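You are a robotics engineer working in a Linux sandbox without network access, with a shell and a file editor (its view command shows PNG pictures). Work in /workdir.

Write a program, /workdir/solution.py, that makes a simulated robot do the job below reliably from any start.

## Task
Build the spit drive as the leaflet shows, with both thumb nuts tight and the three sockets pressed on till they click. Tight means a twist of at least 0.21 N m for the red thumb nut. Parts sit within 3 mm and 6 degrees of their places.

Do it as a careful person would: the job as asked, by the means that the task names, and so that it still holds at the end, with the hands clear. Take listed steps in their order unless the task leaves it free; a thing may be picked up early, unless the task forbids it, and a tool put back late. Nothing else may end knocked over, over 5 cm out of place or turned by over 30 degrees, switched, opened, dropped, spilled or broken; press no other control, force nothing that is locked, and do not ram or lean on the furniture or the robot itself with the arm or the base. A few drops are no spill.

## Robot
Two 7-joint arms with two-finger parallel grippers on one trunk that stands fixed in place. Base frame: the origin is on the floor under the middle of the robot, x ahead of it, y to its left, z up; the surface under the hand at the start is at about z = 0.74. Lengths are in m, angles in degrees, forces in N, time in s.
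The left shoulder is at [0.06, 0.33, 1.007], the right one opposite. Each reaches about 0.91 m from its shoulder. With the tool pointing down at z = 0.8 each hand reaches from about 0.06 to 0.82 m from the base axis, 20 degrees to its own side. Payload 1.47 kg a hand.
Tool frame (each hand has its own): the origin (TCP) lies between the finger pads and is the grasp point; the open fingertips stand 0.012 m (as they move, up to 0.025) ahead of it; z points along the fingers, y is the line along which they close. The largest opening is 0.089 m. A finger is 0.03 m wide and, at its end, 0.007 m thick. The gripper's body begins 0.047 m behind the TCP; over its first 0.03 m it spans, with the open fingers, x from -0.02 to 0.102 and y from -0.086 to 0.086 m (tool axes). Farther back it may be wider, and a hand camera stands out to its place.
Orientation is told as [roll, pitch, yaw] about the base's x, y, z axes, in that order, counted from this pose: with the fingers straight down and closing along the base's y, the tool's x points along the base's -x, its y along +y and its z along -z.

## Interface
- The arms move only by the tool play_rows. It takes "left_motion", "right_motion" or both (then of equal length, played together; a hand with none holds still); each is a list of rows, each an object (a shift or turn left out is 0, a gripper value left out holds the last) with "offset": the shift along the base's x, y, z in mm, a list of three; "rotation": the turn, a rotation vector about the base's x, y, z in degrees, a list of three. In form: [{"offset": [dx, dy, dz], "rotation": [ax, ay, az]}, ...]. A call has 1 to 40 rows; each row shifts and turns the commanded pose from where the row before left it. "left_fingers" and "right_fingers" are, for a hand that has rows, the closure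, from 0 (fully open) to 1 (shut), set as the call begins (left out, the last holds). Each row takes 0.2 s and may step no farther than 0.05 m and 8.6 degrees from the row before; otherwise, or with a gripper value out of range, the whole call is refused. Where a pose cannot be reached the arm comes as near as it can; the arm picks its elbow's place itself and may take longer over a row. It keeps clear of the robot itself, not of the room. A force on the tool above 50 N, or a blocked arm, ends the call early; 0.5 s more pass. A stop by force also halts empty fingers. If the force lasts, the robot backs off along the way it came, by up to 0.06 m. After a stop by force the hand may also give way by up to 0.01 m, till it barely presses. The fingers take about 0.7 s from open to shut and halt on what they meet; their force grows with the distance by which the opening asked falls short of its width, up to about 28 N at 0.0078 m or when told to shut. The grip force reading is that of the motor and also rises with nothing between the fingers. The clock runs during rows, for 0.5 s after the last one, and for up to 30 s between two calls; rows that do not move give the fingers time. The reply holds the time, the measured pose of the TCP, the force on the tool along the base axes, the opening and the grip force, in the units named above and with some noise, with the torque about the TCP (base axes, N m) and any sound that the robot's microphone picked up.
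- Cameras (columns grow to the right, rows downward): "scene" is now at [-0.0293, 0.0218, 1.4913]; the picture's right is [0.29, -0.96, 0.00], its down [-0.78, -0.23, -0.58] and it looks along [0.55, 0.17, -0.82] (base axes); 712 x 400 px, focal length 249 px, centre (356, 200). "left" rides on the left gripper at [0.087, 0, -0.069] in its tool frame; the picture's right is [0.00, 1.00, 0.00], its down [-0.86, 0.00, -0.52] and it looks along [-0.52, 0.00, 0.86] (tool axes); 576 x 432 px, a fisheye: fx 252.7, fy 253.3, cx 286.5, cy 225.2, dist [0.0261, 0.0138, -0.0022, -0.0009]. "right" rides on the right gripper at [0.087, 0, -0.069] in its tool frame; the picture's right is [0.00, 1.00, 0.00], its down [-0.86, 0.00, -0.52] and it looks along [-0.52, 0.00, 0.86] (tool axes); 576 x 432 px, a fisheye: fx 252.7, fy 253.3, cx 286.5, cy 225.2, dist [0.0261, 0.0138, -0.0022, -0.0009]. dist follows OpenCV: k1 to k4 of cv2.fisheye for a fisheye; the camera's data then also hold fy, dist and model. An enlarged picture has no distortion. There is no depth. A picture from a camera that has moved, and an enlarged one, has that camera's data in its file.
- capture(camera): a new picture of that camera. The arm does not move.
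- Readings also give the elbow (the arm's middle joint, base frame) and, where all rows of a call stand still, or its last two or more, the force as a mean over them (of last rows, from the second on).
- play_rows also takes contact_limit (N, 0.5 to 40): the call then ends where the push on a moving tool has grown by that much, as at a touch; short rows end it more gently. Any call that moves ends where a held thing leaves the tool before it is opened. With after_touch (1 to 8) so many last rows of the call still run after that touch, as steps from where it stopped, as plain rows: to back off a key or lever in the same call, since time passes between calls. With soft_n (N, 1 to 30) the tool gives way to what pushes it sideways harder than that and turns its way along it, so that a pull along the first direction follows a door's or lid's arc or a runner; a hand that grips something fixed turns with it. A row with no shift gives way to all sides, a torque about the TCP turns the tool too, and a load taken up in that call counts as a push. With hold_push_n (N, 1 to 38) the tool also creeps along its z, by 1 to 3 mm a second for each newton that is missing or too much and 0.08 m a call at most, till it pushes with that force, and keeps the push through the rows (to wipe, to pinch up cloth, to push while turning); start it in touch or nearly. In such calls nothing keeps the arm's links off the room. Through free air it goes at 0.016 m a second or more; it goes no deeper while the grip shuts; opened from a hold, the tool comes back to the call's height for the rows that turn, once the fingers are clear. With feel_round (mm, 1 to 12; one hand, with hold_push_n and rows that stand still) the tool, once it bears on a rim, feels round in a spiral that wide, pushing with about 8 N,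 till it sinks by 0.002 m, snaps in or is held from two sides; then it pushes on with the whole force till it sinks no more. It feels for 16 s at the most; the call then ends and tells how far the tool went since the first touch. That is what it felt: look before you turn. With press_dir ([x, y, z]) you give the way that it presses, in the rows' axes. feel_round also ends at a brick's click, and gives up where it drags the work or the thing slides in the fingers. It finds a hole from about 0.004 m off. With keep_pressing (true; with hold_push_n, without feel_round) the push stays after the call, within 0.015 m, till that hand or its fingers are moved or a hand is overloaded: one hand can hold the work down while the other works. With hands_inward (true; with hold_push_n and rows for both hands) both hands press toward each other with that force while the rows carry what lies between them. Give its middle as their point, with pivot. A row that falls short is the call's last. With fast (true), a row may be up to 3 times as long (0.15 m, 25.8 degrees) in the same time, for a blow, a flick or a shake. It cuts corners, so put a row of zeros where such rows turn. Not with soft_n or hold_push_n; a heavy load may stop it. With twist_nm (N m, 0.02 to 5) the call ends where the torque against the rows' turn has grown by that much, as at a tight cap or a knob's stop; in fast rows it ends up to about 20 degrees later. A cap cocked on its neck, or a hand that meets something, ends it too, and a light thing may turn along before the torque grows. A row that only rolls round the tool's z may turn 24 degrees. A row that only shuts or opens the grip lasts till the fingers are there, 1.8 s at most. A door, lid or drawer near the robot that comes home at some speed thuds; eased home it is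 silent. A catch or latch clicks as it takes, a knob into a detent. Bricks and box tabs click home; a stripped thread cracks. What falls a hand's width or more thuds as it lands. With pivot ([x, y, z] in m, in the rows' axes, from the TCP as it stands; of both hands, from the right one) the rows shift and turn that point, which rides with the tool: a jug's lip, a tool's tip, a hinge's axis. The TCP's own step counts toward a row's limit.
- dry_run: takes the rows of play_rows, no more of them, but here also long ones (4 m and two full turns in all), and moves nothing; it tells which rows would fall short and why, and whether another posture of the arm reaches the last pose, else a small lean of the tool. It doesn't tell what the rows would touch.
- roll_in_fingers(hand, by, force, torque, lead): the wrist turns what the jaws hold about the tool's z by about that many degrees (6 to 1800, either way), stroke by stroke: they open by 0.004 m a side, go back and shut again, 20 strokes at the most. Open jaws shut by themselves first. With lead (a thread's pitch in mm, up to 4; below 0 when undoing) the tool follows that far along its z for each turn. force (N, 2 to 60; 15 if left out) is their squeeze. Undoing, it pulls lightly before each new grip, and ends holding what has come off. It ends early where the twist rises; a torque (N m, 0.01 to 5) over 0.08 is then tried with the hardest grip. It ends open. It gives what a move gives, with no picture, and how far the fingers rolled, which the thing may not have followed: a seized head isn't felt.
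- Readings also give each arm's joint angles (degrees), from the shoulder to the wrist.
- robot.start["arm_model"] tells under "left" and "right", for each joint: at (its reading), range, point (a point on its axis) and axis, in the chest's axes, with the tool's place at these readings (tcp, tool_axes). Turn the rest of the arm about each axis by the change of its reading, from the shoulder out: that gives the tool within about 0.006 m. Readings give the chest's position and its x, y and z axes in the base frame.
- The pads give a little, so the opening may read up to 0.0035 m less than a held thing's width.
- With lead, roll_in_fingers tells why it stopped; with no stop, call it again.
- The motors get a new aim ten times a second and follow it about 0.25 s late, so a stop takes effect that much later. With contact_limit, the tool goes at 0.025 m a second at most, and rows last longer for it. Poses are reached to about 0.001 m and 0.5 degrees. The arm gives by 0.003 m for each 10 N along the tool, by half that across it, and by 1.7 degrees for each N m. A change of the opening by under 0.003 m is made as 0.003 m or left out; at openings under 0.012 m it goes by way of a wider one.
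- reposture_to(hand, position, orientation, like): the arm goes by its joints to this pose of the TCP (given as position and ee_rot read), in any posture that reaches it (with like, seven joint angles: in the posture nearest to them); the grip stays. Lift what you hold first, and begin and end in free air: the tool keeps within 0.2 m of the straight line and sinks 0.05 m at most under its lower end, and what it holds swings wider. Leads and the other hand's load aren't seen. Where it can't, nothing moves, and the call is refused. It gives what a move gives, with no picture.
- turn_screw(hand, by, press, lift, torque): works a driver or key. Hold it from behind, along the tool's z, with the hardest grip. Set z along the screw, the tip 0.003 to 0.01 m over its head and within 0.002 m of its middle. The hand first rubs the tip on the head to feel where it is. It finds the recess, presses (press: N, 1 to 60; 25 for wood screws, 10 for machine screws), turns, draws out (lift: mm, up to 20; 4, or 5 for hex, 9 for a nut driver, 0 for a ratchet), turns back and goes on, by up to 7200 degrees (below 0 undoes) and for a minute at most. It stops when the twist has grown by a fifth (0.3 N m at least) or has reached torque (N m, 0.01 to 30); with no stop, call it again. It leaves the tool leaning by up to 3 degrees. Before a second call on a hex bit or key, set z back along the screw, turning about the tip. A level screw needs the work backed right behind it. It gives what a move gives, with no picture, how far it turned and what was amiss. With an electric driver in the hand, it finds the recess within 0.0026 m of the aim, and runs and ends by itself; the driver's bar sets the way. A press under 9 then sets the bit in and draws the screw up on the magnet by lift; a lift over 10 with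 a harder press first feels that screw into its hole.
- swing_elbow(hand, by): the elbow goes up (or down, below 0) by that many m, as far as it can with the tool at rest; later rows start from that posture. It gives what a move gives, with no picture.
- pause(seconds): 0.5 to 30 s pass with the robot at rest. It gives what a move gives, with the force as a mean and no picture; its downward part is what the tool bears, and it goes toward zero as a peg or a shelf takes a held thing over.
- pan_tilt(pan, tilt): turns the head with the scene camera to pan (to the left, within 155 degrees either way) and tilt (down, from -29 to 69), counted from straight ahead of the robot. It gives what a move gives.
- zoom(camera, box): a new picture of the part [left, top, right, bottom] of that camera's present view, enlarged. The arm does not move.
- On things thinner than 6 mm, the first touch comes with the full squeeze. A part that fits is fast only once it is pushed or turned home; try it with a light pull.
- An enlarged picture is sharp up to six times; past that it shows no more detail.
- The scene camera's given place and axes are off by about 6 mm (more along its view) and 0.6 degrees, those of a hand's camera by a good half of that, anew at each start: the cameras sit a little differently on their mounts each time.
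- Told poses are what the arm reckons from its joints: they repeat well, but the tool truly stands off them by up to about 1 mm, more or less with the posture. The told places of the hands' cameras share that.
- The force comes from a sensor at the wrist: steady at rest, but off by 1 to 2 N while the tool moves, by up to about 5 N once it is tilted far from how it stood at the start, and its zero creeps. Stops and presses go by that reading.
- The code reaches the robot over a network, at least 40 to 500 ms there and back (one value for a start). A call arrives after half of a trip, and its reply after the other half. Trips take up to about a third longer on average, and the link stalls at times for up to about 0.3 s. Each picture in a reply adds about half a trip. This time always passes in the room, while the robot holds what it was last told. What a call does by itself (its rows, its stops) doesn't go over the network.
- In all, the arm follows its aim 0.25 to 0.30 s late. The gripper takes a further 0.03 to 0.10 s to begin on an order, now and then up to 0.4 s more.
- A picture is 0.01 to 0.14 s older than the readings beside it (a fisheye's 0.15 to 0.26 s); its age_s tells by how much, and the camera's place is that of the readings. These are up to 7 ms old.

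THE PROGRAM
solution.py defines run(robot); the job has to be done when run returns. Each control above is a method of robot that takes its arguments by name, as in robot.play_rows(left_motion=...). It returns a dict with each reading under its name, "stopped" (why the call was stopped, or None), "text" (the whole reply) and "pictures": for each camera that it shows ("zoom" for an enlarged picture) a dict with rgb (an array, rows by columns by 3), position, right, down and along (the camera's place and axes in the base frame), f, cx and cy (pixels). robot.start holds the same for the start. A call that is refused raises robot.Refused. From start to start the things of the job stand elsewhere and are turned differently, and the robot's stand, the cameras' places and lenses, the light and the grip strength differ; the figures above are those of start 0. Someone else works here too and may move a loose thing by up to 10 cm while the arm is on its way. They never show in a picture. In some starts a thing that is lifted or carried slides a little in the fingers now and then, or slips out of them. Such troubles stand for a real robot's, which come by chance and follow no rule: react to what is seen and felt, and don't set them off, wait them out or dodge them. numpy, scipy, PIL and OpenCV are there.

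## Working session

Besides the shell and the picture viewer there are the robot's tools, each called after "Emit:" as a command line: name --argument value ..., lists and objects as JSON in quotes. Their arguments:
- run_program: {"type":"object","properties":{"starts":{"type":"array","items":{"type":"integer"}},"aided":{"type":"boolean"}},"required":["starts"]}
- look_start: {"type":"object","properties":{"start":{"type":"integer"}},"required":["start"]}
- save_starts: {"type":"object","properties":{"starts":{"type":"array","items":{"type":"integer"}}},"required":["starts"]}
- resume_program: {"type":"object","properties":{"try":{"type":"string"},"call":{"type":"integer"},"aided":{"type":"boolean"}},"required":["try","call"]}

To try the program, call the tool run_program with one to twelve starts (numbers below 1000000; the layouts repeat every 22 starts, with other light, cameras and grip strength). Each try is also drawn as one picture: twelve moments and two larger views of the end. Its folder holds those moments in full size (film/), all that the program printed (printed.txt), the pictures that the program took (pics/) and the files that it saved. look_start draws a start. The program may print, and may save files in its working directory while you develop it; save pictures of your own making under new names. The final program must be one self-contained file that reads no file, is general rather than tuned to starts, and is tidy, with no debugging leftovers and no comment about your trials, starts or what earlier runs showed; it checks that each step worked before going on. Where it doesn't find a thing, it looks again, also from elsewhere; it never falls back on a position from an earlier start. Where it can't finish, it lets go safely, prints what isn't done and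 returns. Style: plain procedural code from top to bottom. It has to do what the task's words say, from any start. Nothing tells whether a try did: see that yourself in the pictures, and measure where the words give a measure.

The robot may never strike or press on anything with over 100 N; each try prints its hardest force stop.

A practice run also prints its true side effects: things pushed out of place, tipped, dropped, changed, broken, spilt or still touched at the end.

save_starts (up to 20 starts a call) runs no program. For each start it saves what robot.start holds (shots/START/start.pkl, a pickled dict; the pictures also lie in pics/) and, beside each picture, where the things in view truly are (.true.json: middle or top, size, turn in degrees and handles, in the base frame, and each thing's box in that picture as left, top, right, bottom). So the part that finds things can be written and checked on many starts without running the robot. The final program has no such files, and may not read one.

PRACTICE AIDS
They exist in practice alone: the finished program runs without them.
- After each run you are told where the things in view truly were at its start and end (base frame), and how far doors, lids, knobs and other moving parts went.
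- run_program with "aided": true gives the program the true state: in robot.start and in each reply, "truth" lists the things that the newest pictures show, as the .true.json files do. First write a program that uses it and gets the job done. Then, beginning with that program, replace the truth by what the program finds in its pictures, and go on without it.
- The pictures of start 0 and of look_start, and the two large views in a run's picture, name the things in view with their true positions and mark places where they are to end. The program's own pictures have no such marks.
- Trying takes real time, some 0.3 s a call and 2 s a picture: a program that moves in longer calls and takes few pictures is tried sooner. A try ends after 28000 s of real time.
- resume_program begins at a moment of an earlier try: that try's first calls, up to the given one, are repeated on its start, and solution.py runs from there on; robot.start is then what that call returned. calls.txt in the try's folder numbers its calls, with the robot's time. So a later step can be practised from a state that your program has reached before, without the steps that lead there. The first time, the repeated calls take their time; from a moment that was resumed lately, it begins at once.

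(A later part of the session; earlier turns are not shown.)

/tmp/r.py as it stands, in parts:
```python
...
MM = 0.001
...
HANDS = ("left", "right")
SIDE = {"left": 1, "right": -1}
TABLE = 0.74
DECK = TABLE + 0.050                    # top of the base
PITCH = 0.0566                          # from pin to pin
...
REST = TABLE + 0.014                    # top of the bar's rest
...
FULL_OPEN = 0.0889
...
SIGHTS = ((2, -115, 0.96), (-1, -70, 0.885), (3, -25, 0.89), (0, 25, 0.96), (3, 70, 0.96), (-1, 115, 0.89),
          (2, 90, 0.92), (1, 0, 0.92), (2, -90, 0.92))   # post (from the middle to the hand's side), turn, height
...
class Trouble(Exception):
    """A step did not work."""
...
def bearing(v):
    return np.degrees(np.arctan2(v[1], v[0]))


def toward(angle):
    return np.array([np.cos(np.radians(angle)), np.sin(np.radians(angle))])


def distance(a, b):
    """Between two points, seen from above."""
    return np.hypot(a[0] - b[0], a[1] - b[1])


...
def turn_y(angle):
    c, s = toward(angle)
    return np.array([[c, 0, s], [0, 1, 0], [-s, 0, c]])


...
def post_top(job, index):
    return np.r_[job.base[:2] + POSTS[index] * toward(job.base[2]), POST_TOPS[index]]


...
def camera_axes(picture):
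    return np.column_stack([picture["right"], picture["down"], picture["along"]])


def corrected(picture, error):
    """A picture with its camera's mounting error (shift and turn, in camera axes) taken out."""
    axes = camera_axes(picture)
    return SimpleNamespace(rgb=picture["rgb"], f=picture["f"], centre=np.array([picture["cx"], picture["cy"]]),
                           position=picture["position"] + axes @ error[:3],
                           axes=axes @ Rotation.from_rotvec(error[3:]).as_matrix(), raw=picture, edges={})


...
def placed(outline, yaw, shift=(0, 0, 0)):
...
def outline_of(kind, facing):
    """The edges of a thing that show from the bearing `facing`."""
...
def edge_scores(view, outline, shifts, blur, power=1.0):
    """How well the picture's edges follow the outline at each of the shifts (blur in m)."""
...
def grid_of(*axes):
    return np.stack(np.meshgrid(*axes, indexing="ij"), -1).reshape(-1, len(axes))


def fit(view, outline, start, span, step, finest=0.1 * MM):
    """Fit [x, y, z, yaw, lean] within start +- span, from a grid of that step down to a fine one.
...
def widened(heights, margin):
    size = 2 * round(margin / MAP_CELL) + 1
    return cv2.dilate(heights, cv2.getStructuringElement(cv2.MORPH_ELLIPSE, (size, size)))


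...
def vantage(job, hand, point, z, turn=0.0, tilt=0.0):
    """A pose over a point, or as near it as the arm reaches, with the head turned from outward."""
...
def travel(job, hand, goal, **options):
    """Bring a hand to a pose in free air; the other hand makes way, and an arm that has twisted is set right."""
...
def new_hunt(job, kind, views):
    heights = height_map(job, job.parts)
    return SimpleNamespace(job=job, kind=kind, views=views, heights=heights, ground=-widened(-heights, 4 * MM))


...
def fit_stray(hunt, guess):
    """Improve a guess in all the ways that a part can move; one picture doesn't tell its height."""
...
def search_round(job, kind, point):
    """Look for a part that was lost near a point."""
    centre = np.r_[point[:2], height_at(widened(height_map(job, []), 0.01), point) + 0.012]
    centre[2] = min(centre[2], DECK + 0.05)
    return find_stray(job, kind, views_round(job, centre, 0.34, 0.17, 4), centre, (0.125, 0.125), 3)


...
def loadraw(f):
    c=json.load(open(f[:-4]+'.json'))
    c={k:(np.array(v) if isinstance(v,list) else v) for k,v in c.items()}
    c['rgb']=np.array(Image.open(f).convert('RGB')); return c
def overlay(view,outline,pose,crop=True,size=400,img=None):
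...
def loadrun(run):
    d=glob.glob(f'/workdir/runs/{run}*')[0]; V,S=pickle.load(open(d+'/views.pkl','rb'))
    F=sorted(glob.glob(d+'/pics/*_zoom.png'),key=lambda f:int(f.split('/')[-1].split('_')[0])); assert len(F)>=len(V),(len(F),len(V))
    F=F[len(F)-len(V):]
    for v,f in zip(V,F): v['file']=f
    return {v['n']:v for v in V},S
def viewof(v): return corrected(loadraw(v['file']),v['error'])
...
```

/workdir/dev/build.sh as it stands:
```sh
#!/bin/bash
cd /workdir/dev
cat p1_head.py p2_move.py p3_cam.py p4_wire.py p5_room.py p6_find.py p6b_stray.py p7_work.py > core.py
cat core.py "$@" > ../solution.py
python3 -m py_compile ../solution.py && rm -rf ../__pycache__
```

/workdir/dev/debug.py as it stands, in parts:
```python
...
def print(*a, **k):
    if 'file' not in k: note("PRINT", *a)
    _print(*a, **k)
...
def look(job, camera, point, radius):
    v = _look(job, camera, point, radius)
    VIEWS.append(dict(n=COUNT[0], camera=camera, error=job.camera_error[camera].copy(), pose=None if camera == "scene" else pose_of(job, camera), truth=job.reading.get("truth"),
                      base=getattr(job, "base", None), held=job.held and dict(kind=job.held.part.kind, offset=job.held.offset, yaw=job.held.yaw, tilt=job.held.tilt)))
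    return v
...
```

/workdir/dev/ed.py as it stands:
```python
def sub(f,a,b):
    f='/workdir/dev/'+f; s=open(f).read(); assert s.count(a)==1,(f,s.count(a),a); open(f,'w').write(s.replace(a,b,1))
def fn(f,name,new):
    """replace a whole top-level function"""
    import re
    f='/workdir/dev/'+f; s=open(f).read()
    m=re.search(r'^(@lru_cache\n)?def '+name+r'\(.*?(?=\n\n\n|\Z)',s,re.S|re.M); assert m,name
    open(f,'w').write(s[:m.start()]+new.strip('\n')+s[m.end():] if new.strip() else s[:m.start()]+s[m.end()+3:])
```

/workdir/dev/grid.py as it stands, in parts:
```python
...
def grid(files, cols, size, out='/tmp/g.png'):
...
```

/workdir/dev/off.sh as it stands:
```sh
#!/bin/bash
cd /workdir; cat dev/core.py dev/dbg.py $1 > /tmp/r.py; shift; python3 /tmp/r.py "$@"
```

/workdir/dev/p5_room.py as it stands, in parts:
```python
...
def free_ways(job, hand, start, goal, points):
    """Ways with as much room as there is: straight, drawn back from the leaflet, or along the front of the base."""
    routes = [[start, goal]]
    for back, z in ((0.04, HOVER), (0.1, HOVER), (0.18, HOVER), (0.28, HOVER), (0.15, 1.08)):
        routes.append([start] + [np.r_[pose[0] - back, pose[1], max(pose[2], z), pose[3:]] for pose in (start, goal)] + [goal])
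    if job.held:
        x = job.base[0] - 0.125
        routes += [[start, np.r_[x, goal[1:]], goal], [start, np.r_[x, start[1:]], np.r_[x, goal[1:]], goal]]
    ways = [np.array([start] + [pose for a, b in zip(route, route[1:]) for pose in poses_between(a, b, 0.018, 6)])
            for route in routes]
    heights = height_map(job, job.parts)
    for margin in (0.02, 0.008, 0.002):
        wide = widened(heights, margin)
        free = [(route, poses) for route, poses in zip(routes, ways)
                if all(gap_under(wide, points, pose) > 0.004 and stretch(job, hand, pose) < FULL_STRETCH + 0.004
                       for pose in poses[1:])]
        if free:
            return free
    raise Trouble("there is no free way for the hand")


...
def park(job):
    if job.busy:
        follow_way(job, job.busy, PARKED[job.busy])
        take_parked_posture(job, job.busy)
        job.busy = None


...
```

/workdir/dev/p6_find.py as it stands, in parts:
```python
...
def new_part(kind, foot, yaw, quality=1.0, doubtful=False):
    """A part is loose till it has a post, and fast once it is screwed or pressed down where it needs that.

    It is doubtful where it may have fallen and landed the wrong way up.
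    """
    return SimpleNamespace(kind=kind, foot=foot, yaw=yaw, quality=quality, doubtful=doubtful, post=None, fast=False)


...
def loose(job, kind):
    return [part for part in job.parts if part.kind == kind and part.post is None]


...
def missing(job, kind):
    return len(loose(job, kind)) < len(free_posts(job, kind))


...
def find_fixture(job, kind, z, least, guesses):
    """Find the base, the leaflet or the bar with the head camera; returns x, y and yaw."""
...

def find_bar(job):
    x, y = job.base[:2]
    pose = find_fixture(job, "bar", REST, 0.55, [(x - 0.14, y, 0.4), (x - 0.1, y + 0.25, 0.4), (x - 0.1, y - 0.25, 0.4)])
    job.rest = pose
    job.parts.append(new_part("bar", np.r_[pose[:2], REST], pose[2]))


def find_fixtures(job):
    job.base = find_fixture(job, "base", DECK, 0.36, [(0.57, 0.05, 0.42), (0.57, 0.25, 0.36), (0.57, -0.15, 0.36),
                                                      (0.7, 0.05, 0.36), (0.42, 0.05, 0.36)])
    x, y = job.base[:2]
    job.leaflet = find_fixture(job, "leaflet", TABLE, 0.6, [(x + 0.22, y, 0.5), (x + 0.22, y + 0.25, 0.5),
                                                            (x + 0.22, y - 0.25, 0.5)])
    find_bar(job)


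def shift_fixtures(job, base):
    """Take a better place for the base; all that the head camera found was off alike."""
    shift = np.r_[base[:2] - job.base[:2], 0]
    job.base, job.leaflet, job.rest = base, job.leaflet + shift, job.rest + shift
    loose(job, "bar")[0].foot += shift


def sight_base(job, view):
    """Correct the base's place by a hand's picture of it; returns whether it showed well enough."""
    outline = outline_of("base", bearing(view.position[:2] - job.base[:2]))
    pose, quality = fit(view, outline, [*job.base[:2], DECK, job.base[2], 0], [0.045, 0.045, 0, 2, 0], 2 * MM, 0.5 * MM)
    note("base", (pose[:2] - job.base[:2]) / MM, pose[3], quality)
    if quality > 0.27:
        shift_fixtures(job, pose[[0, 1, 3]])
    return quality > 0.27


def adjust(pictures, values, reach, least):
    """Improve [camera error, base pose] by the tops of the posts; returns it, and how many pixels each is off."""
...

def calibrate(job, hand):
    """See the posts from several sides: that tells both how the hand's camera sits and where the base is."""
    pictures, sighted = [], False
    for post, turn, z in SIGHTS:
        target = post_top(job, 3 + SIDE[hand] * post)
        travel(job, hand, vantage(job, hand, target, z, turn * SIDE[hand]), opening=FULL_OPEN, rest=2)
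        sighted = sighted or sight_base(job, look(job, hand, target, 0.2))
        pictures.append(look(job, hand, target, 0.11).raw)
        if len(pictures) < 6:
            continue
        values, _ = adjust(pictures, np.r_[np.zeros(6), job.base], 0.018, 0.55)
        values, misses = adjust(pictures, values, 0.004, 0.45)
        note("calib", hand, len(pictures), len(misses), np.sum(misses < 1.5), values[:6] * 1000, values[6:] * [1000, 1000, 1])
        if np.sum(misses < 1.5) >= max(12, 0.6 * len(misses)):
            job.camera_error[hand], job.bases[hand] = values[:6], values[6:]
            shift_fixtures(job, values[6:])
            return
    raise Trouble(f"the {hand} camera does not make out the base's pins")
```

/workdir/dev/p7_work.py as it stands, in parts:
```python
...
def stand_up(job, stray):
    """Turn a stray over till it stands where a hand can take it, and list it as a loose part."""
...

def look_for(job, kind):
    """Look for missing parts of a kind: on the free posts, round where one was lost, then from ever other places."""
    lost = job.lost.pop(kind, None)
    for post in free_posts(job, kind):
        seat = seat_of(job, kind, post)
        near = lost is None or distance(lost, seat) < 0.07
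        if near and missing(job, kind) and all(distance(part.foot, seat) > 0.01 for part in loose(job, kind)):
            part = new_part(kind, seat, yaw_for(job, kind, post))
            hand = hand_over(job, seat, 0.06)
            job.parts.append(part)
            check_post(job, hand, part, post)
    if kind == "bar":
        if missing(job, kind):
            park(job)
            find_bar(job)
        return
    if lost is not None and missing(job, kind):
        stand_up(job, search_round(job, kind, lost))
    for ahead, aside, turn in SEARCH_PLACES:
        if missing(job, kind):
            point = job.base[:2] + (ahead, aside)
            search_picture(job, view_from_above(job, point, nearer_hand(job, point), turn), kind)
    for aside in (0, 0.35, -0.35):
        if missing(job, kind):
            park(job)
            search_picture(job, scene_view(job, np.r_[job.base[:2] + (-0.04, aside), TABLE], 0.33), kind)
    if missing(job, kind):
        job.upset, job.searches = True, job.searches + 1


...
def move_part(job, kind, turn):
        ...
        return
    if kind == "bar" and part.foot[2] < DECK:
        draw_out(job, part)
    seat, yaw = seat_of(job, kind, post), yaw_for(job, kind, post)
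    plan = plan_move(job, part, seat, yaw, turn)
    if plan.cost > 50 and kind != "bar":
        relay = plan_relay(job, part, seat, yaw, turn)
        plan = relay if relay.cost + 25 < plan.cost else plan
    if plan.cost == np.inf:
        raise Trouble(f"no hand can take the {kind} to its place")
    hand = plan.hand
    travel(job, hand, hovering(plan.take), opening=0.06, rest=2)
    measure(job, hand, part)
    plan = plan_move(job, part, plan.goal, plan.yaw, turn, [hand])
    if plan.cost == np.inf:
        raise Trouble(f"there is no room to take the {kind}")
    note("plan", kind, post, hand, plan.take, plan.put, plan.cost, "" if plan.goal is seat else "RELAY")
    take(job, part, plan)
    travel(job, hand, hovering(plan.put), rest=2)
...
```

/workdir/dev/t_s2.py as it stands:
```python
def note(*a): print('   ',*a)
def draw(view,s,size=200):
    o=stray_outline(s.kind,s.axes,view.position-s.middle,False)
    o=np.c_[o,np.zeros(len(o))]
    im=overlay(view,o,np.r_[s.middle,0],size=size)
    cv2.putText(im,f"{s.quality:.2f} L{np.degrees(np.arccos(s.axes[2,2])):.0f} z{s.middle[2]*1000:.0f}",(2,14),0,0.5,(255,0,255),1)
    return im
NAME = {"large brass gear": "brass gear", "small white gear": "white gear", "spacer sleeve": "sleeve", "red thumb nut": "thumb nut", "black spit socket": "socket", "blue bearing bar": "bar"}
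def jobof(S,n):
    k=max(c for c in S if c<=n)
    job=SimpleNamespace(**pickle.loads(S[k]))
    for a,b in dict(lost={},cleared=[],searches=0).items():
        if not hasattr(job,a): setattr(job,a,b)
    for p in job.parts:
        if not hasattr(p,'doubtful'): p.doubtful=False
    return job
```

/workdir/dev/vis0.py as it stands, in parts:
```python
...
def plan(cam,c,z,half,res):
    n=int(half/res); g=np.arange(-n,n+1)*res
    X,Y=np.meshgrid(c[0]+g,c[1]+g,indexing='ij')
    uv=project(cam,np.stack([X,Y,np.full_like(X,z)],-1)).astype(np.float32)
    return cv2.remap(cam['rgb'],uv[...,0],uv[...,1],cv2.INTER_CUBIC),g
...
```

View /tmp/g.png

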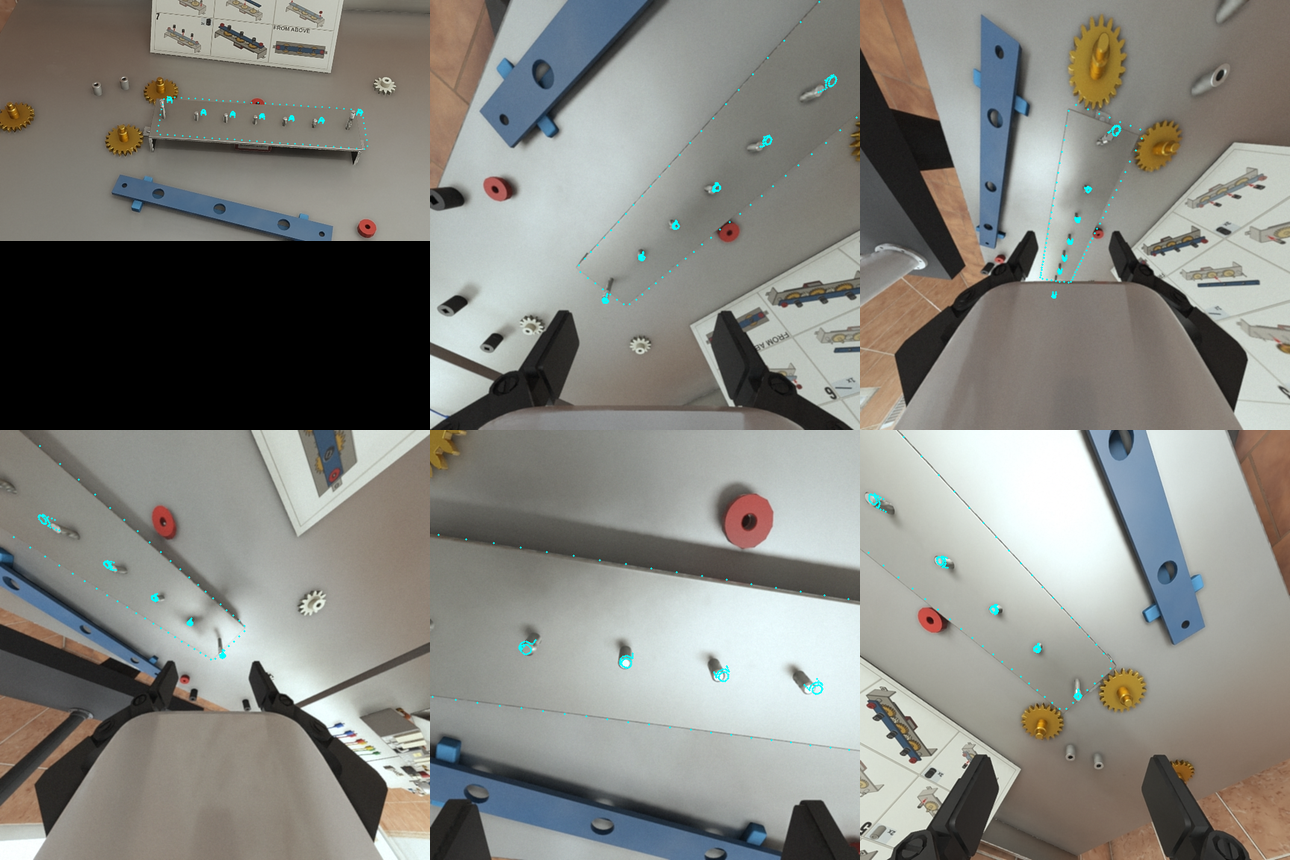

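```bash
cd /workdir/dev; python3 - <<'EOF'
from ed import *
fn('p6_find.py','sight_base','''def sight_base(job, pictures):
    """Where the base best fits a hand's pictures, which may each be a few millimetres off."""
    xs, ys = np.arange(-0.05, 0.05, 2 * MM), np.arange(-0.07, 0.07, 2 * MM)
    places, yaws = grid_of(job.base[0] + xs, job.base[1] + ys, [DECK]), job.base[2] + np.arange(-2, 3)
    scores = np.zeros((len(yaws), len(places)))
    for view in (corrected(picture, np.zeros(6)) for picture in pictures):
        outline = outline_of("base", bearing(view.position[:2] - job.base[:2]))
        for index, yaw in enumerate(yaws):
            found = edge_scores(view, placed(outline, yaw), places, MM, 0.8)
            scores[index] += widened(found.reshape(len(xs), len(ys)), 4 * MM).ravel()
    index, place = np.unravel_index(scores.argmax(), scores.shape)
    return np.r_[places[place, :2], yaws[index]]
''')
fn('p6_find.py','calibrate','''def fit_posts(job, pictures):
    """The [camera error, base pose] that most sightings of posts agree with, their number, and that of all.

    The pins all look alike, so the base is also tried a pin farther either way.
    """
    base, fits = sight_base(job, pictures), []
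    for pins in (0, -1, 1):
        values, _ = adjust(pictures, np.r_[np.zeros(6), base + np.r_[pins * PITCH * toward(base[2]), 0]], 0.012, 0.55)
        values, misses = adjust(pictures, values, 0.004, 0.45)
        fits.append((values, np.sum(misses < 1.5), len(misses)))
    note("calib", len(pictures), (base - job.base) * [1000, 1000, 1], *[(int(f[1]), f[2]) for f in fits], max(fits, key=lambda found: found[1])[0] * 1000)
    return max(fits, key=lambda found: found[1])


def calibrate(job, hand):
    """See the posts from several sides: that tells both how the hand's camera sits and where the base is."""
    pictures = []
    for post, turn, z in SIGHTS:
        target = post_top(job, 3 + SIDE[hand] * post)
        travel(job, hand, vantage(job, hand, target, z, turn * SIDE[hand]), opening=FULL_OPEN, rest=2)
        pictures.append(look(job, hand, target, 0.11).raw)
        if len(pictures) < 6:
            continue
        values, agreeing, sightings = fit_posts(job, pictures)
        if agreeing >= max(12, 0.6 * sightings):
            job.camera_error[hand], job.bases[hand] = values[:6], values[6:]
            shift_fixtures(job, values[6:])
            return
    raise Trouble(f"the {hand} camera does not make out the base's pins")
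''')
EOF
./build.sh debug.py; cd ..; cat > dev/t_cal.py <<'EOF'
exec(open('/workdir/dev/t_s2.py').read())
import os
for run in sys.argv[1:]:
    V,S=loadrun(run)
    for hand in HANDS:
        L=[v for v in V.values() if v['camera']==hand and not v['error'].any()]
        L=[a for a,b in zip(L,L[1:]+[None]) if b is None or abs(a['pose']-b['pose']).max()>0.5][:6]
        if len(L)<6: continue
        job=SimpleNamespace(base=[v for v in V.values() if v['base'] is not None][0]['base'].copy())
        final=[v for v in V.values() if v['camera']==hand and v['error'].any()]
        out=[]; note=lambda *a: out.extend(a)
        t=time.time(); values,a,n=fit_posts(job,[loadraw(v['file']) for v in L])
        print(run,hand[0],'sight',out[2].round(),*out[3:6],'off',((values[6:]-final[0]['base'])*[1000,1000,1]).round(1) if final else '',f'{time.time()-t:.0f}s')
EOF
dev/off.sh dev/t_cal.py 027_start2 027_start0 024_start12 024_start16 024_start8 024_start9 022_start10 017_start14 017_start3 017_start5 016_start18 016_start6
```

```text
027_start2 l sight [  4. -12.  -1.] (19, 19) (11, 11) (15, 16) off [ -0.1 -56.5   0.1] 3s
027_start2 r sight [  4. -12.  -1.] (17, 19) (12, 15) (14, 14) off [ -0.2 -56.7   0. ] 3s
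027_start0 l sight [ 8. 16. -1.] (17, 18) (11, 12) (13, 16) off [-0.  0.  0.] 3s
027_start0 r sight [2. 8. 0.] (21, 21) (14, 15) (13, 13) off [ 0. -0. -0.] 3s
024_start12 l sight [22.  0.  1.] (19, 22) (13, 15) (14, 19) off [0.1 0.  0. ] 3s
024_start12 r sight [20. -2.  0.] (17, 18) (14, 14) (11, 11) off [-0.  0. -0.] 3s
024_start16 l sight [-6. -8.  0.] (19, 20) (13, 14) (14, 17) off [-0. -0. -0.] 3s
024_start16 r sight [-4. -6.  0.] (19, 21) (12, 14) (12, 15) off [0. 0. 0.] 3s
024_start8 l sight [ -6. -12.  -1.] (20, 22) (13, 14) (15, 17) off [-0. -0.  0.] 3s
024_start8 r sight [ -6. -16.  -1.] (19, 19) (15, 17) (11, 11) off [ 0.  0. -0.] 3s
024_start9 l sight [ 8. 16.  0.] (16, 20) (11, 14) (10, 17) off [0. 0. 0.] 3s
024_start9 r sight [10. 20.  1.] (19, 19) (13, 13) (13, 13) off [-0. -0. -0.] 3s
022_start10 l sight [-6. -4.  0.] (17, 20) (12, 14) (14, 17) off [-0.  0. -0.] 3s
022_start10 r sight [-8.  2.  0.] (19, 19) (15, 15) (13, 13) off [-0. -0.  0.] 3s
017_start14 l sight [  8. -10.   0.] (21, 23) (14, 15) (15, 18) off [-0.  -0.1  0. ] 3s
017_start14 r sight [ 10. -10.   0.] (22, 22) (16, 16) (16, 16) off [-0.1 -0.   0. ] 3s
017_start3 l sight [ 2.  2. -1.] (19, 20) (14, 14) (15, 17) off [ 0.  -0.1  0. ] 3s
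017_start3 r sight [2. 2. 0.] (19, 19) (14, 14) (13, 13) off [-0. -0.  0.] 3s
017_start5 l sight [ 4. 10.  0.] (16, 19) (12, 14) (12, 18) off [-0.   0.1 -0. ] 3s
017_start5 r sight [ 6. 10.  0.] (20, 22) (14, 16) (12, 14) off [0. 0. 0.] 3s
```

```bash
cd /workdir; cat > /tmp/t.py <<'EOF'
exec(open('/workdir/dev/t_s2.py').read())
V,S=loadrun('027_start0'); job=jobof(S,100); print(job.leaflet*[1000,1000,1],job.base*[1000,1000,1])
ims=[]
for n in V:
    if 102<n<122:
        view=viewof(V[n]); print(n,(V[n]['pose']*[1000,1000,1000,1,1]).round())
        ims.append(overlay(view,outline_of('leaflet',0),[*job.leaflet[:2],TABLE,job.leaflet[2]],crop=False))
grid(ims,4,320)
EOF
dev/off.sh /tmp/t.py
```

```text
[755.47 118.39  85.24] [574.84 160.77  90.03]
103 [ 634.   79. 1050.  -24.    0.]
105 [ 570.  180. 1037.  114.  -10.]
107 [ 517.   57. 1037. -161.  -10.]
111 [ 623.  130. 1049.   50.    0.]
115 [726. 220. 932.  -9.   0.]
117 [722. 243. 928. 122. -10.]
119 [ 715.  196.  928. -142.  -10.]
121 [ 676.  280. 1029.   -3.   22.]
```

View /tmp/g.png

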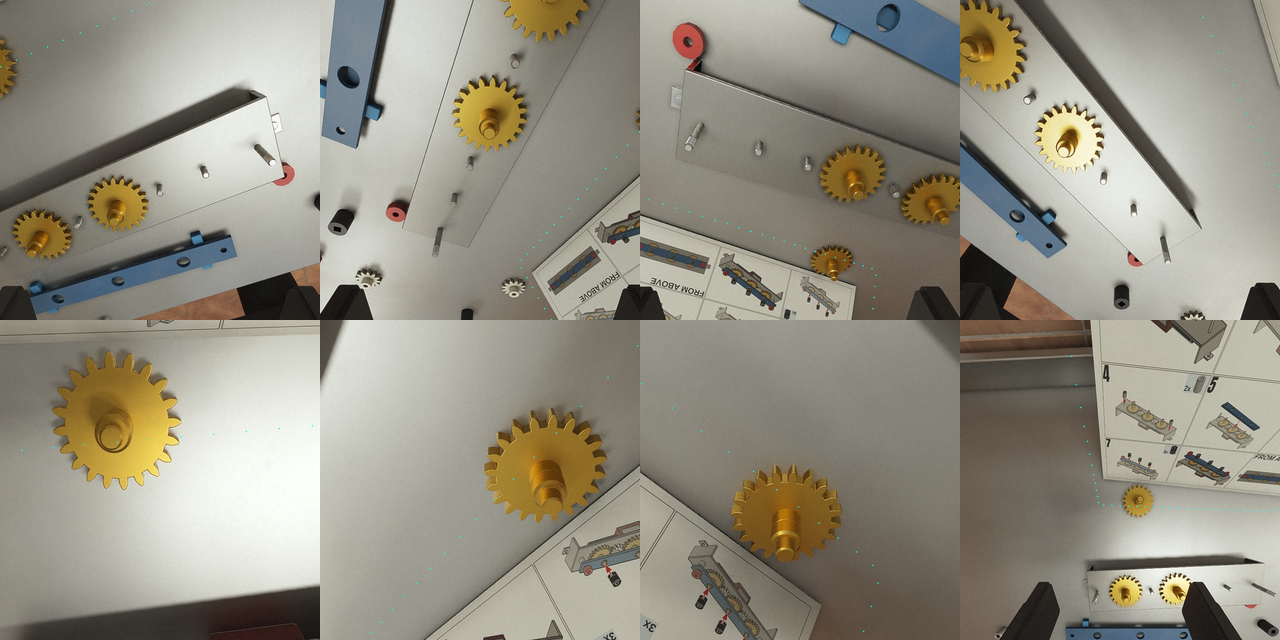

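```bash
cd /workdir; cat > /tmp/t.py <<'EOF'
exec(open('/workdir/dev/t_s2.py').read())
V,S=loadrun('027_start0'); job=jobof(S,100)
ims=[]
for n in V:
    if n<52 and (V[n]['camera']=='scene' or V[n]['pose'][4]>20):
        view=viewof(V[n])
        ims.append(overlay(view,outline_of('leaflet',0),[*job.leaflet[:2],TABLE,job.leaflet[2]],crop=False)); print(n,end=' ')
grid([ims[i] for i in (1,3,6)],3,430)
view=viewof(V[8])
for z in (0,):
    print(fit(view, outline_of('leaflet', 180), [0.79, .16, TABLE, 90, 0], [.22,.27,0,32,0], 6 * MM, 0.5 * MM))
EOF
dev/off.sh /tmp/t.py
```

```text
5 8 11 26 28 30 47 49 51 (array([ 0.75,  0.11,  0.74, 85.24,  0.  ]), np.float64(0.8780274987220764))
```

View /tmp/g.png

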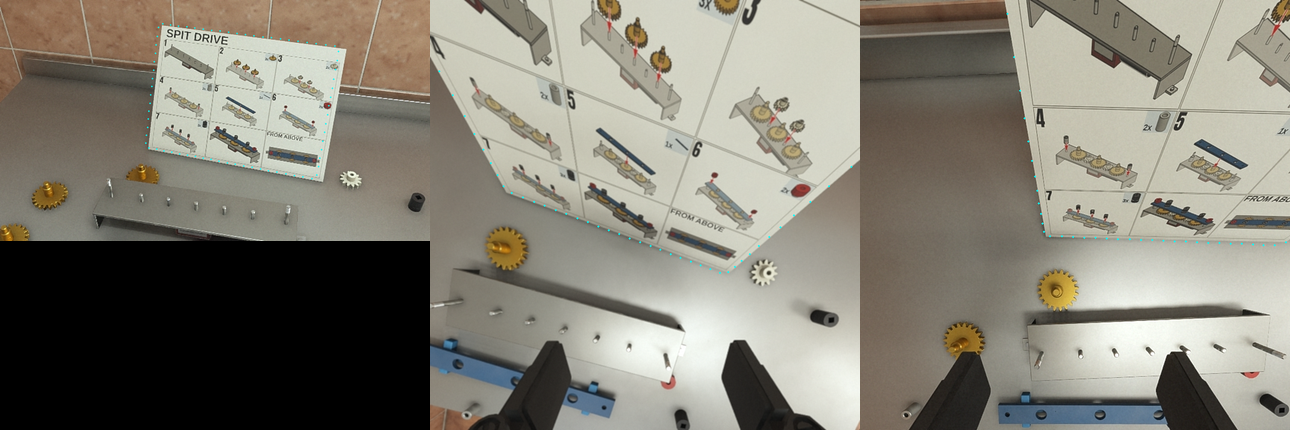

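```bash
cd /workdir/dev; python3 - <<'EOF'
from ed import *
fn('p6_find.py','find_bar','''def find_leaflet(job):
    x, y = job.base[:2]
    job.leaflet = find_fixture(job, "leaflet", TABLE, 0.6, [(x + 0.22, y + aside, 0.5) for aside in (0, 0.25, -0.25)])


def find_bar(job):
    """Find the bar on its rest."""
    x, y = job.base[:2]
    job.rest = find_fixture(job, "bar", REST, 0.55, [(x - 0.14, y, 0.4), (x - 0.1, y + 0.25, 0.4), (x - 0.1, y - 0.25, 0.4)])
    job.parts = [part for part in job.parts if part.kind != "bar"] + [new_part("bar", np.r_[job.rest[:2], REST], job.rest[2])]
''')
fn('p6_find.py','find_fixtures','''def find_base(job):
    job.base = find_fixture(job, "base", DECK, 0.36, [(0.57, 0.05, 0.42), (0.57, 0.25, 0.36), (0.57, -0.15, 0.36),
                                                      (0.7, 0.05, 0.36), (0.42, 0.05, 0.36)])
''')
fn('p6_find.py','shift_fixtures','''def shift_fixtures(job, base):
    """Take a better place for the base; the head camera is off alike in all that it finds."""
    lens, shift = job.lens["scene"], np.r_[base[:2] - job.base[:2], 0]
    ray = np.r_[base[:2], DECK] - lens["position"]
    job.camera_error["scene"][3:] += np.cross(ray, shift) @ camera_axes(lens) / (ray @ ray)
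    job.base, job.leaflet, job.rest = base, job.leaflet + shift, job.rest + shift
    loose(job, "bar")[0].foot += shift
''')
sub('p7_work.py','''    find_fixtures(job)
''','''    find_base(job)
    find_leaflet(job)
    find_bar(job)
''')
sub('p7_work.py','''    if lost is not None and missing(job, kind):
        stand_up(job, search_round(job, kind, lost))
''','''    if lost is not None and missing(job, kind):
        find_knocked(job)
        stand_up(job, search_round(job, kind, lost))
''')
sub('p7_work.py','''def look_for(job, kind):''','''def find_knocked(job):
    """A falling part may have pushed the leaflet or the bar's rest: see where they are now."""
    park(job)
    with suppress(Trouble):
        find_leaflet(job)
        if loose(job, "bar"):
            find_bar(job)
    note("knocked", job.leaflet * [1000, 1000, 1], job.rest * [1000, 1000, 1])


def look_for(job, kind):''')
sub('p7_work.py','''    if plan.cost == np.inf:
        raise Trouble(f"no hand can take the {kind} to its place")''','''    if plan.cost == np.inf:
        part.doubtful = True
        raise Trouble(f"no hand can take the {kind} to its place")''')
sub('p7_work.py','''    if plan.cost == np.inf:
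        raise Trouble(f"there is no room to take the {kind}")''','''    if plan.cost == np.inf:
        raise Trouble(f"there is no room to take the {kind}")''')
sub('p5_room.py','''    if job.held:
        x = job.base[0] - 0.125
        routes +=''','''    for x in job.base[0] + np.array([-0.125, 0.105]) if job.held else []:
        routes +=''')
sub('p5_room.py','drawn back from the leaflet, or along the front of the base.','drawn back from the leaflet, or alongside the base.')
EOF
./build.sh debug.py x_slip.py; grep -n "def sub" -A12 ed.py | head -30
```

```text
1:def sub(f,a,b):
2-    f='/workdir/dev/'+f; s=open(f).read(); assert s.count(a)==1,(f,s.count(a),a); open(f,'w').write(s.replace(a,b,1))
3-def fn(f,name,new):
4-    """replace a whole top-level function"""
5-    import re
6-    f='/workdir/dev/'+f; s=open(f).read()
7-    m=re.search(r'^(@lru_cache\n)?def '+name+r'\(.*?(?=\n\n\n|\Z)',s,re.S|re.M); assert m,name
8-    open(f,'w').write(s[:m.start()]+new.strip('\n')+s[m.end():] if new.strip() else s[:m.start()]+s[m.end()+3:])
```

Emit:
run_program --starts '[2,7]' --aided true

```text
start 2: the program ran to its end; ended at 1679 s after 886 calls; force stops 0; side effects: none; picture: runs/028_start2/film.png
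truly, at the start (base frame, m): large brass gear middle [0.686, 0.162, 0.763], turned 111.0 degrees; large brass gear middle [0.59, 0.453, 0.763], turned -147.0 degrees; large brass gear middle [0.548, 0.216, 0.763], turned -41.0 degrees; small white gear middle [0.741, -0.328, 0.752], turned 174.0 degrees; spacer sleeve middle [0.698, 0.244, 0.753], turned 40.0 degrees; small white gear middle [0.541, -0.446, 0.752], turned -109.0 degrees; spacer sleeve middle [0.676, 0.299, 0.753], turned -126.0 degrees; blue bearing bar middle [0.398, 0.017, 0.758], turned -101.0 degrees; red thumb nut middle [0.656, -0.047, 0.749], turned -15.0 degrees; red thumb nut middle [0.385, -0.238, 0.749], turned -177.0 degrees; black spit socket middle [0.504, -0.542, 0.756], turned -112.0 degrees; black spit socket middle [0.339, -0.301, 0.756], turned 109.0 degrees; black spit socket middle [0.411, -0.493, 0.756], turned 13.0 degrees; bar rest middle [0.398, 0.017, 0.747], turned -101.0 degrees
truly, at the end (base frame, m): large brass gear middle [0.575, -0.154, 0.813], turned 89.0 degrees; large brass gear middle [0.575, 0.073, 0.813], turned 179.0 degrees; large brass gear middle [0.575, -0.04, 0.813], turned -55.0 degrees; small white gear middle [0.575, 0.016, 0.802], turned -164.0 degrees; spacer sleeve middle [0.575, -0.218, 0.803], turned 23.0 degrees; small white gear middle [0.575, -0.097, 0.802], turned -104.0 degrees; spacer sleeve middle [0.575, 0.138, 0.803], turned 152.0 degrees; blue bearing bar middle [0.576, -0.041, 0.82], turned -90.0 degrees; red thumb nut middle [0.558, -0.379, 0.749], turned 71.0 degrees; red thumb nut middle [0.575, 0.138, 0.836], turned -142.0 degrees; black spit socket middle [0.504, -0.542, 0.756], turned -112.0 degrees; black spit socket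 middle [0.339, -0.301, 0.756], turned 109.0 degrees; black spit socket middle [0.411, -0.493, 0.756], turned 13.0 degrees
the brass gear slipped out of the fingers; trying again
Standing a fallen brass gear up.
Standing a fallen brass gear up.
the brass gear slipped out of the fingers; trying again
Standing a fallen brass gear up.
the white gear slipped out of the fingers; trying again
the thumb nut is not where it was; trying again
Standing a fallen thumb nut up.
Standing a fallen thumb nut up.
the thumb nut slipped out of the fingers; trying again
the thumb nut does not get tight; trying again
the thumb nut does not get tight; trying again
the thumb nut does not get tight; trying again
the thumb nut does not get tight; trying again
the thumb nut does not get tight; trying again
the thumb nut does not get tight; trying again
the thumb nut does not get tight; trying again
the thumb nut does not get tight; trying again
the thumb nut does not get tight; trying again
the thumb nut does not get tight; trying again
the thumb nut does not get tight; trying again
the thumb nut does not get tight; trying again
the thumb nut does not get tight; trying again
Giving up: the thumb nut does not get tight.
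Not done: thumb nut, socket

start 7: the program ran to its end; ended at 1295 s after 556 calls; force stops 0; side effects: none; picture: runs/028_start7/film.png
truly, at the start (base frame, m): large brass gear middle [0.734, 0.103, 0.763], turned -67.0 degrees; large brass gear middle [0.528, 0.456, 0.763], turned 139.0 degrees; large brass gear middle [0.478, 0.325, 0.763], turned -128.0 degrees; small white gear middle [0.753, -0.017, 0.752], turned 152.0 degrees; spacer sleeve middle [0.402, 0.423, 0.753], turned -71.0 degrees; small white gear middle [0.548, -0.184, 0.752], turned 173.0 degrees; spacer sleeve middle [0.723, 0.309, 0.753], turned -22.0 degrees; blue bearing bar middle [0.465, 0.06, 0.758], turned -90.0 degrees; red thumb nut middle [0.394, -0.027, 0.749], turned 147.0 degrees; red thumb nut middle [0.514, -0.33, 0.749], turned -20.0 degrees; black spit socket middle [0.48, -0.217, 0.756], turned -121.0 degrees; black spit socket middle [0.611, -0.237, 0.756], turned 109.0 degrees; black spit socket middle [0.76, -0.114, 0.756], turned 13.0 degrees; bar rest middle [0.465, 0.06, 0.747], turned -90.0 degrees
truly, at the end (base frame, m): large brass gear middle [0.625, -0.053, 0.813], turned -72.0 degrees; large brass gear middle [0.625, 0.173, 0.813], turned 124.0 degrees; large brass gear middle [0.625, 0.06, 0.813], turned -126.0 degrees; small white gear middle [0.625, 0.117, 0.802], turned 16.0 degrees; spacer sleeve middle [0.625, 0.239, 0.803], turned -167.0 degrees; small white gear middle [0.625, 0.003, 0.802], turned -166.0 degrees; spacer sleeve middle [0.625, -0.118, 0.803], turned -99.0 degrees; blue bearing bar middle [0.625, 0.061, 0.82], turned -90.0 degrees; red thumb nut middle [0.625, 0.238, 0.833], turned -176.0 degrees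; red thumb nut middle [0.625, -0.118, 0.833], turned 5.0 degrees; black spit socket middle [0.624, 0.06, 0.841], turned -88.0 degrees; black spit socket middle [0.625, -0.053, 0.841], turned 91.0 degrees; black spit socket middle [0.625, 0.173, 0.841], turned 1.0 degrees
the brass gear slipped out of the fingers; trying again
the white gear slipped out of the fingers; trying again
Standing a fallen white gear up.
the white gear slipped out of the fingers; trying again
the socket does not sit right on its post; trying again
the socket does not sit right on its post; trying again
The spit drive is built.
```

```bash
cd /workdir; cat > dev/lg2.sh <<'EOF'
#!/bin/bash
# rescue lines of a run
for d in /workdir/runs/$1*; do echo "--- $d"; grep -E " (FORCED|PRINT|hunch|stray|truly|rescue|EXC|END)" $d/log.txt | sed 's/  */ /g; s/\[ /[/g; s/np.float64//g; s/; trying again//; s/\([0-9]\)\.[0-9]* /\1~ /;' | sed 's/~//' | cut -c1-${2:-130} | awk '!(/PRINT/ && p==$4$5$6$7$8$9){print} {p=$4$5$6$7$8$9}' | head -${3:-45}; done
EOF
chmod +x dev/lg2.sh; sed -i "s/; s\/\\\\(\[0-9\]\\\\)\\\\.\[0-9\]\* \/\\\\1~ \/;' | sed 's\/~\/\/'/'/" dev/lg2.sh; cat dev/lg2.sh | tail -1 | cut -c1-250; dev/lg2.sh 028
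```

```text
for d in /workdir/runs/$1*; do echo "--- $d"; grep -E " (FORCED|PRINT|hunch|stray|truly|rescue|EXC|END)" $d/log.txt | sed 's/  */ /g; s/\[ /[/g; s/np.float64//g; s/; trying again//' | cut -c1-${2:-130} | awk '!(/PRINT/ && p==$4$5$6$7$8$9){print} {p=$
--- /workdir/runs/028_start2
#94 159s FORCED SLIP brass gear [0.626 -0.004 0.886 -32.986 4.1 ]
#96 162s PRINT the brass gear slipped out of the fingers
#117 207s hunch brass gear 0.77[687. -38. 780.] 0.72[677. -53. 794.] 0.51[697. -38. 773.] 0.46[697. -43. 777.]
#123 228s stray brass gear 3 [686.9 -39.2 771.521] [0.723 0.202 -0.66 ] 0.59
#123 228s truly [([0.7, -0.035, 0.759], 132)]
#123 228s PRINT Standing a fallen brass gear up.
#123 228s rescue right [0.682 -0.041 0.776 15.639 0. ] [0. 0. 0.09] 50.00 0.09 0.00 52.87
#144 288s stray brass gear 3 [579.36 404.631 771.734] [0.061 0.733 -0.678] 0.71
#144 288s truly [([0.581, 0.418, 0.759], 132)]
#144 288s PRINT Standing a fallen brass gear up.
#144 288s rescue left [0.58 0.407 0.776 85.227 -30. ] [0. 0. 0.01] 80.00 0.09 0.00 25.31
#164 342s stray brass gear 3 [564.121 393.721 745. ] [-0. 0. 1.] 0.71
#164 342s truly [([0.565, 0.394, 0.763], 0)]
#174 366s FORCED SLIP brass gear [0.449 0.234 0.814 25.82 3.8 ]
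#176 370s PRINT the brass gear slipped out of the fingers
#197 410s hunch brass gear 0.75[465. 166. 745.] 0.65[445. 161. 777.] 0.27[455. 136. 799.] 0.25[445. 136. 783.]
#203 430s stray brass gear 3 [461.6 161.6 755.161] [0.057 0.273 0.96 ] 0.71
#203 430s truly [([0.463, 0.167, 0.773], 17)]
#203 430s PRINT Standing a fallen brass gear up.
#203 430s rescue right [0.463 0.169 0.79 78.189 -10. ] [0. 0. 0.01] 16.17 0.04 0.00 -29.93
#224 492s stray brass gear 3 [500.671 -339.255 745. ] [-0.017 -0.004 1. ] 0.67
#224 492s truly [([0.5, -0.339, 0.763], 0)]
#269 580s FORCED SLIP white gear [0.45 -0.168 0.813 9.6 0.2 ]
#271 584s PRINT the white gear slipped out of the fingers
#290 626s hunch white gear 1.37[448. -168. 745.] 0.68[441. 42. 772.] 0.63[521. -153. 800.] 0.60[413. -58. 772.]
#296 654s stray white gear 3 [448.2 -168. 745. ] [-0.023 -0.009 1. ] 0.71
#296 654s truly [([0.448, -0.167, 0.752], 0)]
#387 812s PRINT the thumb nut is not where it was
#404 853s hunch thumb nut 0.87[641. -78. 755.]
#410 870s stray thumb nut 3 [639.838 -77.825 756. ] [0.178 -0.984 0. ] 0.51
#410 870s truly [([0.639, -0.074, 0.755], 90)]
#410 870s PRINT Standing a fallen thumb nut up.
#410 870s rescue right [0.65 -0.079 0.769 -4.769 0. ] [0. 0. 0.01] 0 0.04 0.97 102.70
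#430 920s stray thumb nut 3 [563.45 -383.885 755. ] [-0.028 -0.997 -0.071] 0.57
#430 920s truly [([0.563, -0.38, 0.755], 90)]
#430 920s PRINT Standing a fallen thumb nut up.
#430 920s rescue right [0.563 -0.394 0.773 -91.637 -30. ] [0. 0. 0.01] 80.00 0.05 0.00 4.74
#451 967s stray thumb nut 3 [558.331 -379.751 752.5 ] [-0. 0. 1.] 0.80
#451 967s truly [([0.558, -0.379, 0.749], 0)]
#461 991s FORCED SLIP thumb nut [0.401 -0.136 0.804 -26.7 0.1 ]
#463 994s PRINT the thumb nut slipped out of the fingers
#479 1036s hunch thumb nut 1.59[442. -124. 746.] 0.43[550. -79. 755.] 0.37[297. 66. 753.] 0.34[300. -36. 755.]
#485 1055s stray thumb nut 3 [442.8 -122.1 747. ] [-0.036 -0.036 0.999] 0.66
#485 1055s truly [([0.443, -0.121, 0.749], 180)]
#533 1214s PRINT the thumb nut does not get tight
--- /workdir/runs/028_start7
#76 127s FORCED SLIP brass gear [0.477 0.326 0.827 -8.401 -0.4 ]
#78 131s PRINT the brass gear slipped out of the fingers
#89 147s hunch brass gear 0.99[476. 323. 745.] 0.67[506. 323. 778.] 0.37[486. 338. 773.] 0.24[481. 278. 793.]
#95 163s stray brass gear 3 [472.1 319. 745. ] [0. 0. 1.] 0.69
#95 163s truly [([0.472, 0.318, 0.763], 0)]
#143 244s FORCED SLIP white gear [0.695 0.118 0.853 -13.623 24.1 ]
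#145 247s PRINT the white gear slipped out of the fingers
#168 298s hunch white gear 0.91[727. 143. 761.] 0.72[490. 66. 772.] 0.69[672. 66. 814.] 0.59[572. 73. 808.]
#174 328s stray white gear 3 [727.8 143.1 760.006] [-0.525 -0.478 -0.705] 0.65
#174 328s truly [([0.724, 0.138, 0.755], 135)]
#174 328s PRINT Standing a fallen white gear up.
#174 328s rescue left [0.726 0.141 0.776 -137.666 -10. ] [0. 0. 0.01] 60.00 0.07 0.00 57.11
#195 378s stray white gear 3 [542.856 404.043 745. ] [0.007 -0.024 1. ] 0.78
#195 378s truly [([0.543, 0.403, 0.752], 0)]
#226 436s FORCED SLIP white gear [0.547 -0.183 0.812 64.601 -0.3 ]
#228 439s PRINT the white gear slipped out of the fingers
#247 480s hunch white gear 1.25[550. -177. 745.] 1.19[547. -177. 745.] 0.68[490. -57. 772.] 0.58[575. -77. 813.]
#253 507s stray white gear 3 [549.7 -177.7 745. ] [-0.023 0.022 0.999] 0.74
#253 507s truly [([0.55, -0.179, 0.752], 0)]
#422 1082s PRINT the socket does not sit right on its post
#556 1295s PRINT The spit drive is built.
#556 1295s END real 1160.08
```

```bash
cd /workdir; cat > /tmp/t.py <<'EOF'
exec(open('/workdir/dev/t_s2.py').read())
V,S=loadrun('028_start2'); ims=[]
for ns,pt in (((481,483,485),[.4428,-.1221,.747]),((447,449,451),[.558,-.380,.7525])):
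    job=jobof(S,ns[0]); job.held=None; kind='thumb nut'
    job.parts=[p for p in job.parts if p.kind!=kind or distance(p.foot,pt)>0.1]
    views=[viewof(V[n]) for n in ns]; hunt=new_hunt(job,kind,views)
    for axes in (np.eye(3),turn_y(180)):
        s=fit_stray(hunt,SimpleNamespace(middle=np.array(pt),axes=axes)); print(s.quality,s.middle*1000,s.axes[:,2])
        ims+=[draw(v,s,220) for v in views]
grid(ims,6,220)
EOF
dev/off.sh /tmp/t.py; sed 's/  */ /g' runs/028_start7/log.txt | grep -v ' parts' | awk -F'[# ]' '$2>=398 && $2<=450' | grep -v ' \. ' | cut -c1-170
```

```text
0.6648785417730159 [ 442.8 -122.1  747. ] [-0.04 -0.04  1.  ]
0.6080488183281638 [ 443.3 -122.1  747. ] [-0.07  0.07 -0.99]
0.8023998773459232 [ 558. -380.  753.] [0. 0. 1.]
0.47999205011310003 [ 558.  -380.   752.5] [ 0.04  0.04 -1.  ]
#403 1039s seat thumb nut [-0.5 -0.1 1.8] -72.01 0.88 [-0.375 0.938 0.063] 0.87
#403 1039s == move_part socket 0
#405 1044s measure socket [-0.9 0.3 0. ] 0.95
#405 1044s plan socket 5 right [ 0.76 -0.112 0.777 37.705 18. ] [ 0.624 0.174 0.867 24.011 18. ] 25.28 
#414 1060s grip socket [-0.506 0.506 0.225] -0.36 0.00 0.80 [0.799 0.801 0.801]
#417 1065s touch 2.50
#418 1067s help 0 2.00
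#419 1079s help 1 -1.70
#422 1082s seat socket [0.7 1.6 2.4] 0.52 0.61 [3.281 2.812 8.313] 0.82
#422 1082s PRINT the socket does not sit right on its post; trying again
#424 1091s == move_part socket 50
#426 1095s measure socket [1.5 1.2 0. ] 0.86
#426 1095s plan socket 5 left [ 0.629 0.178 0.866 36. 0. ] [ 0.624 0.174 0.863 36.011 0. ] 0.15 
#431 1103s grip socket [-6.04 -0. -4.185] 0.36 5.05 0.84 [0.574 0.734 0.842]
#437 1110s touch 2.46
#438 1112s help 0 1.16
#441 1115s seat socket [0.5 0.5 7.2] 0.72 0.93 [0.281 0.375 6.813] 0.93
```

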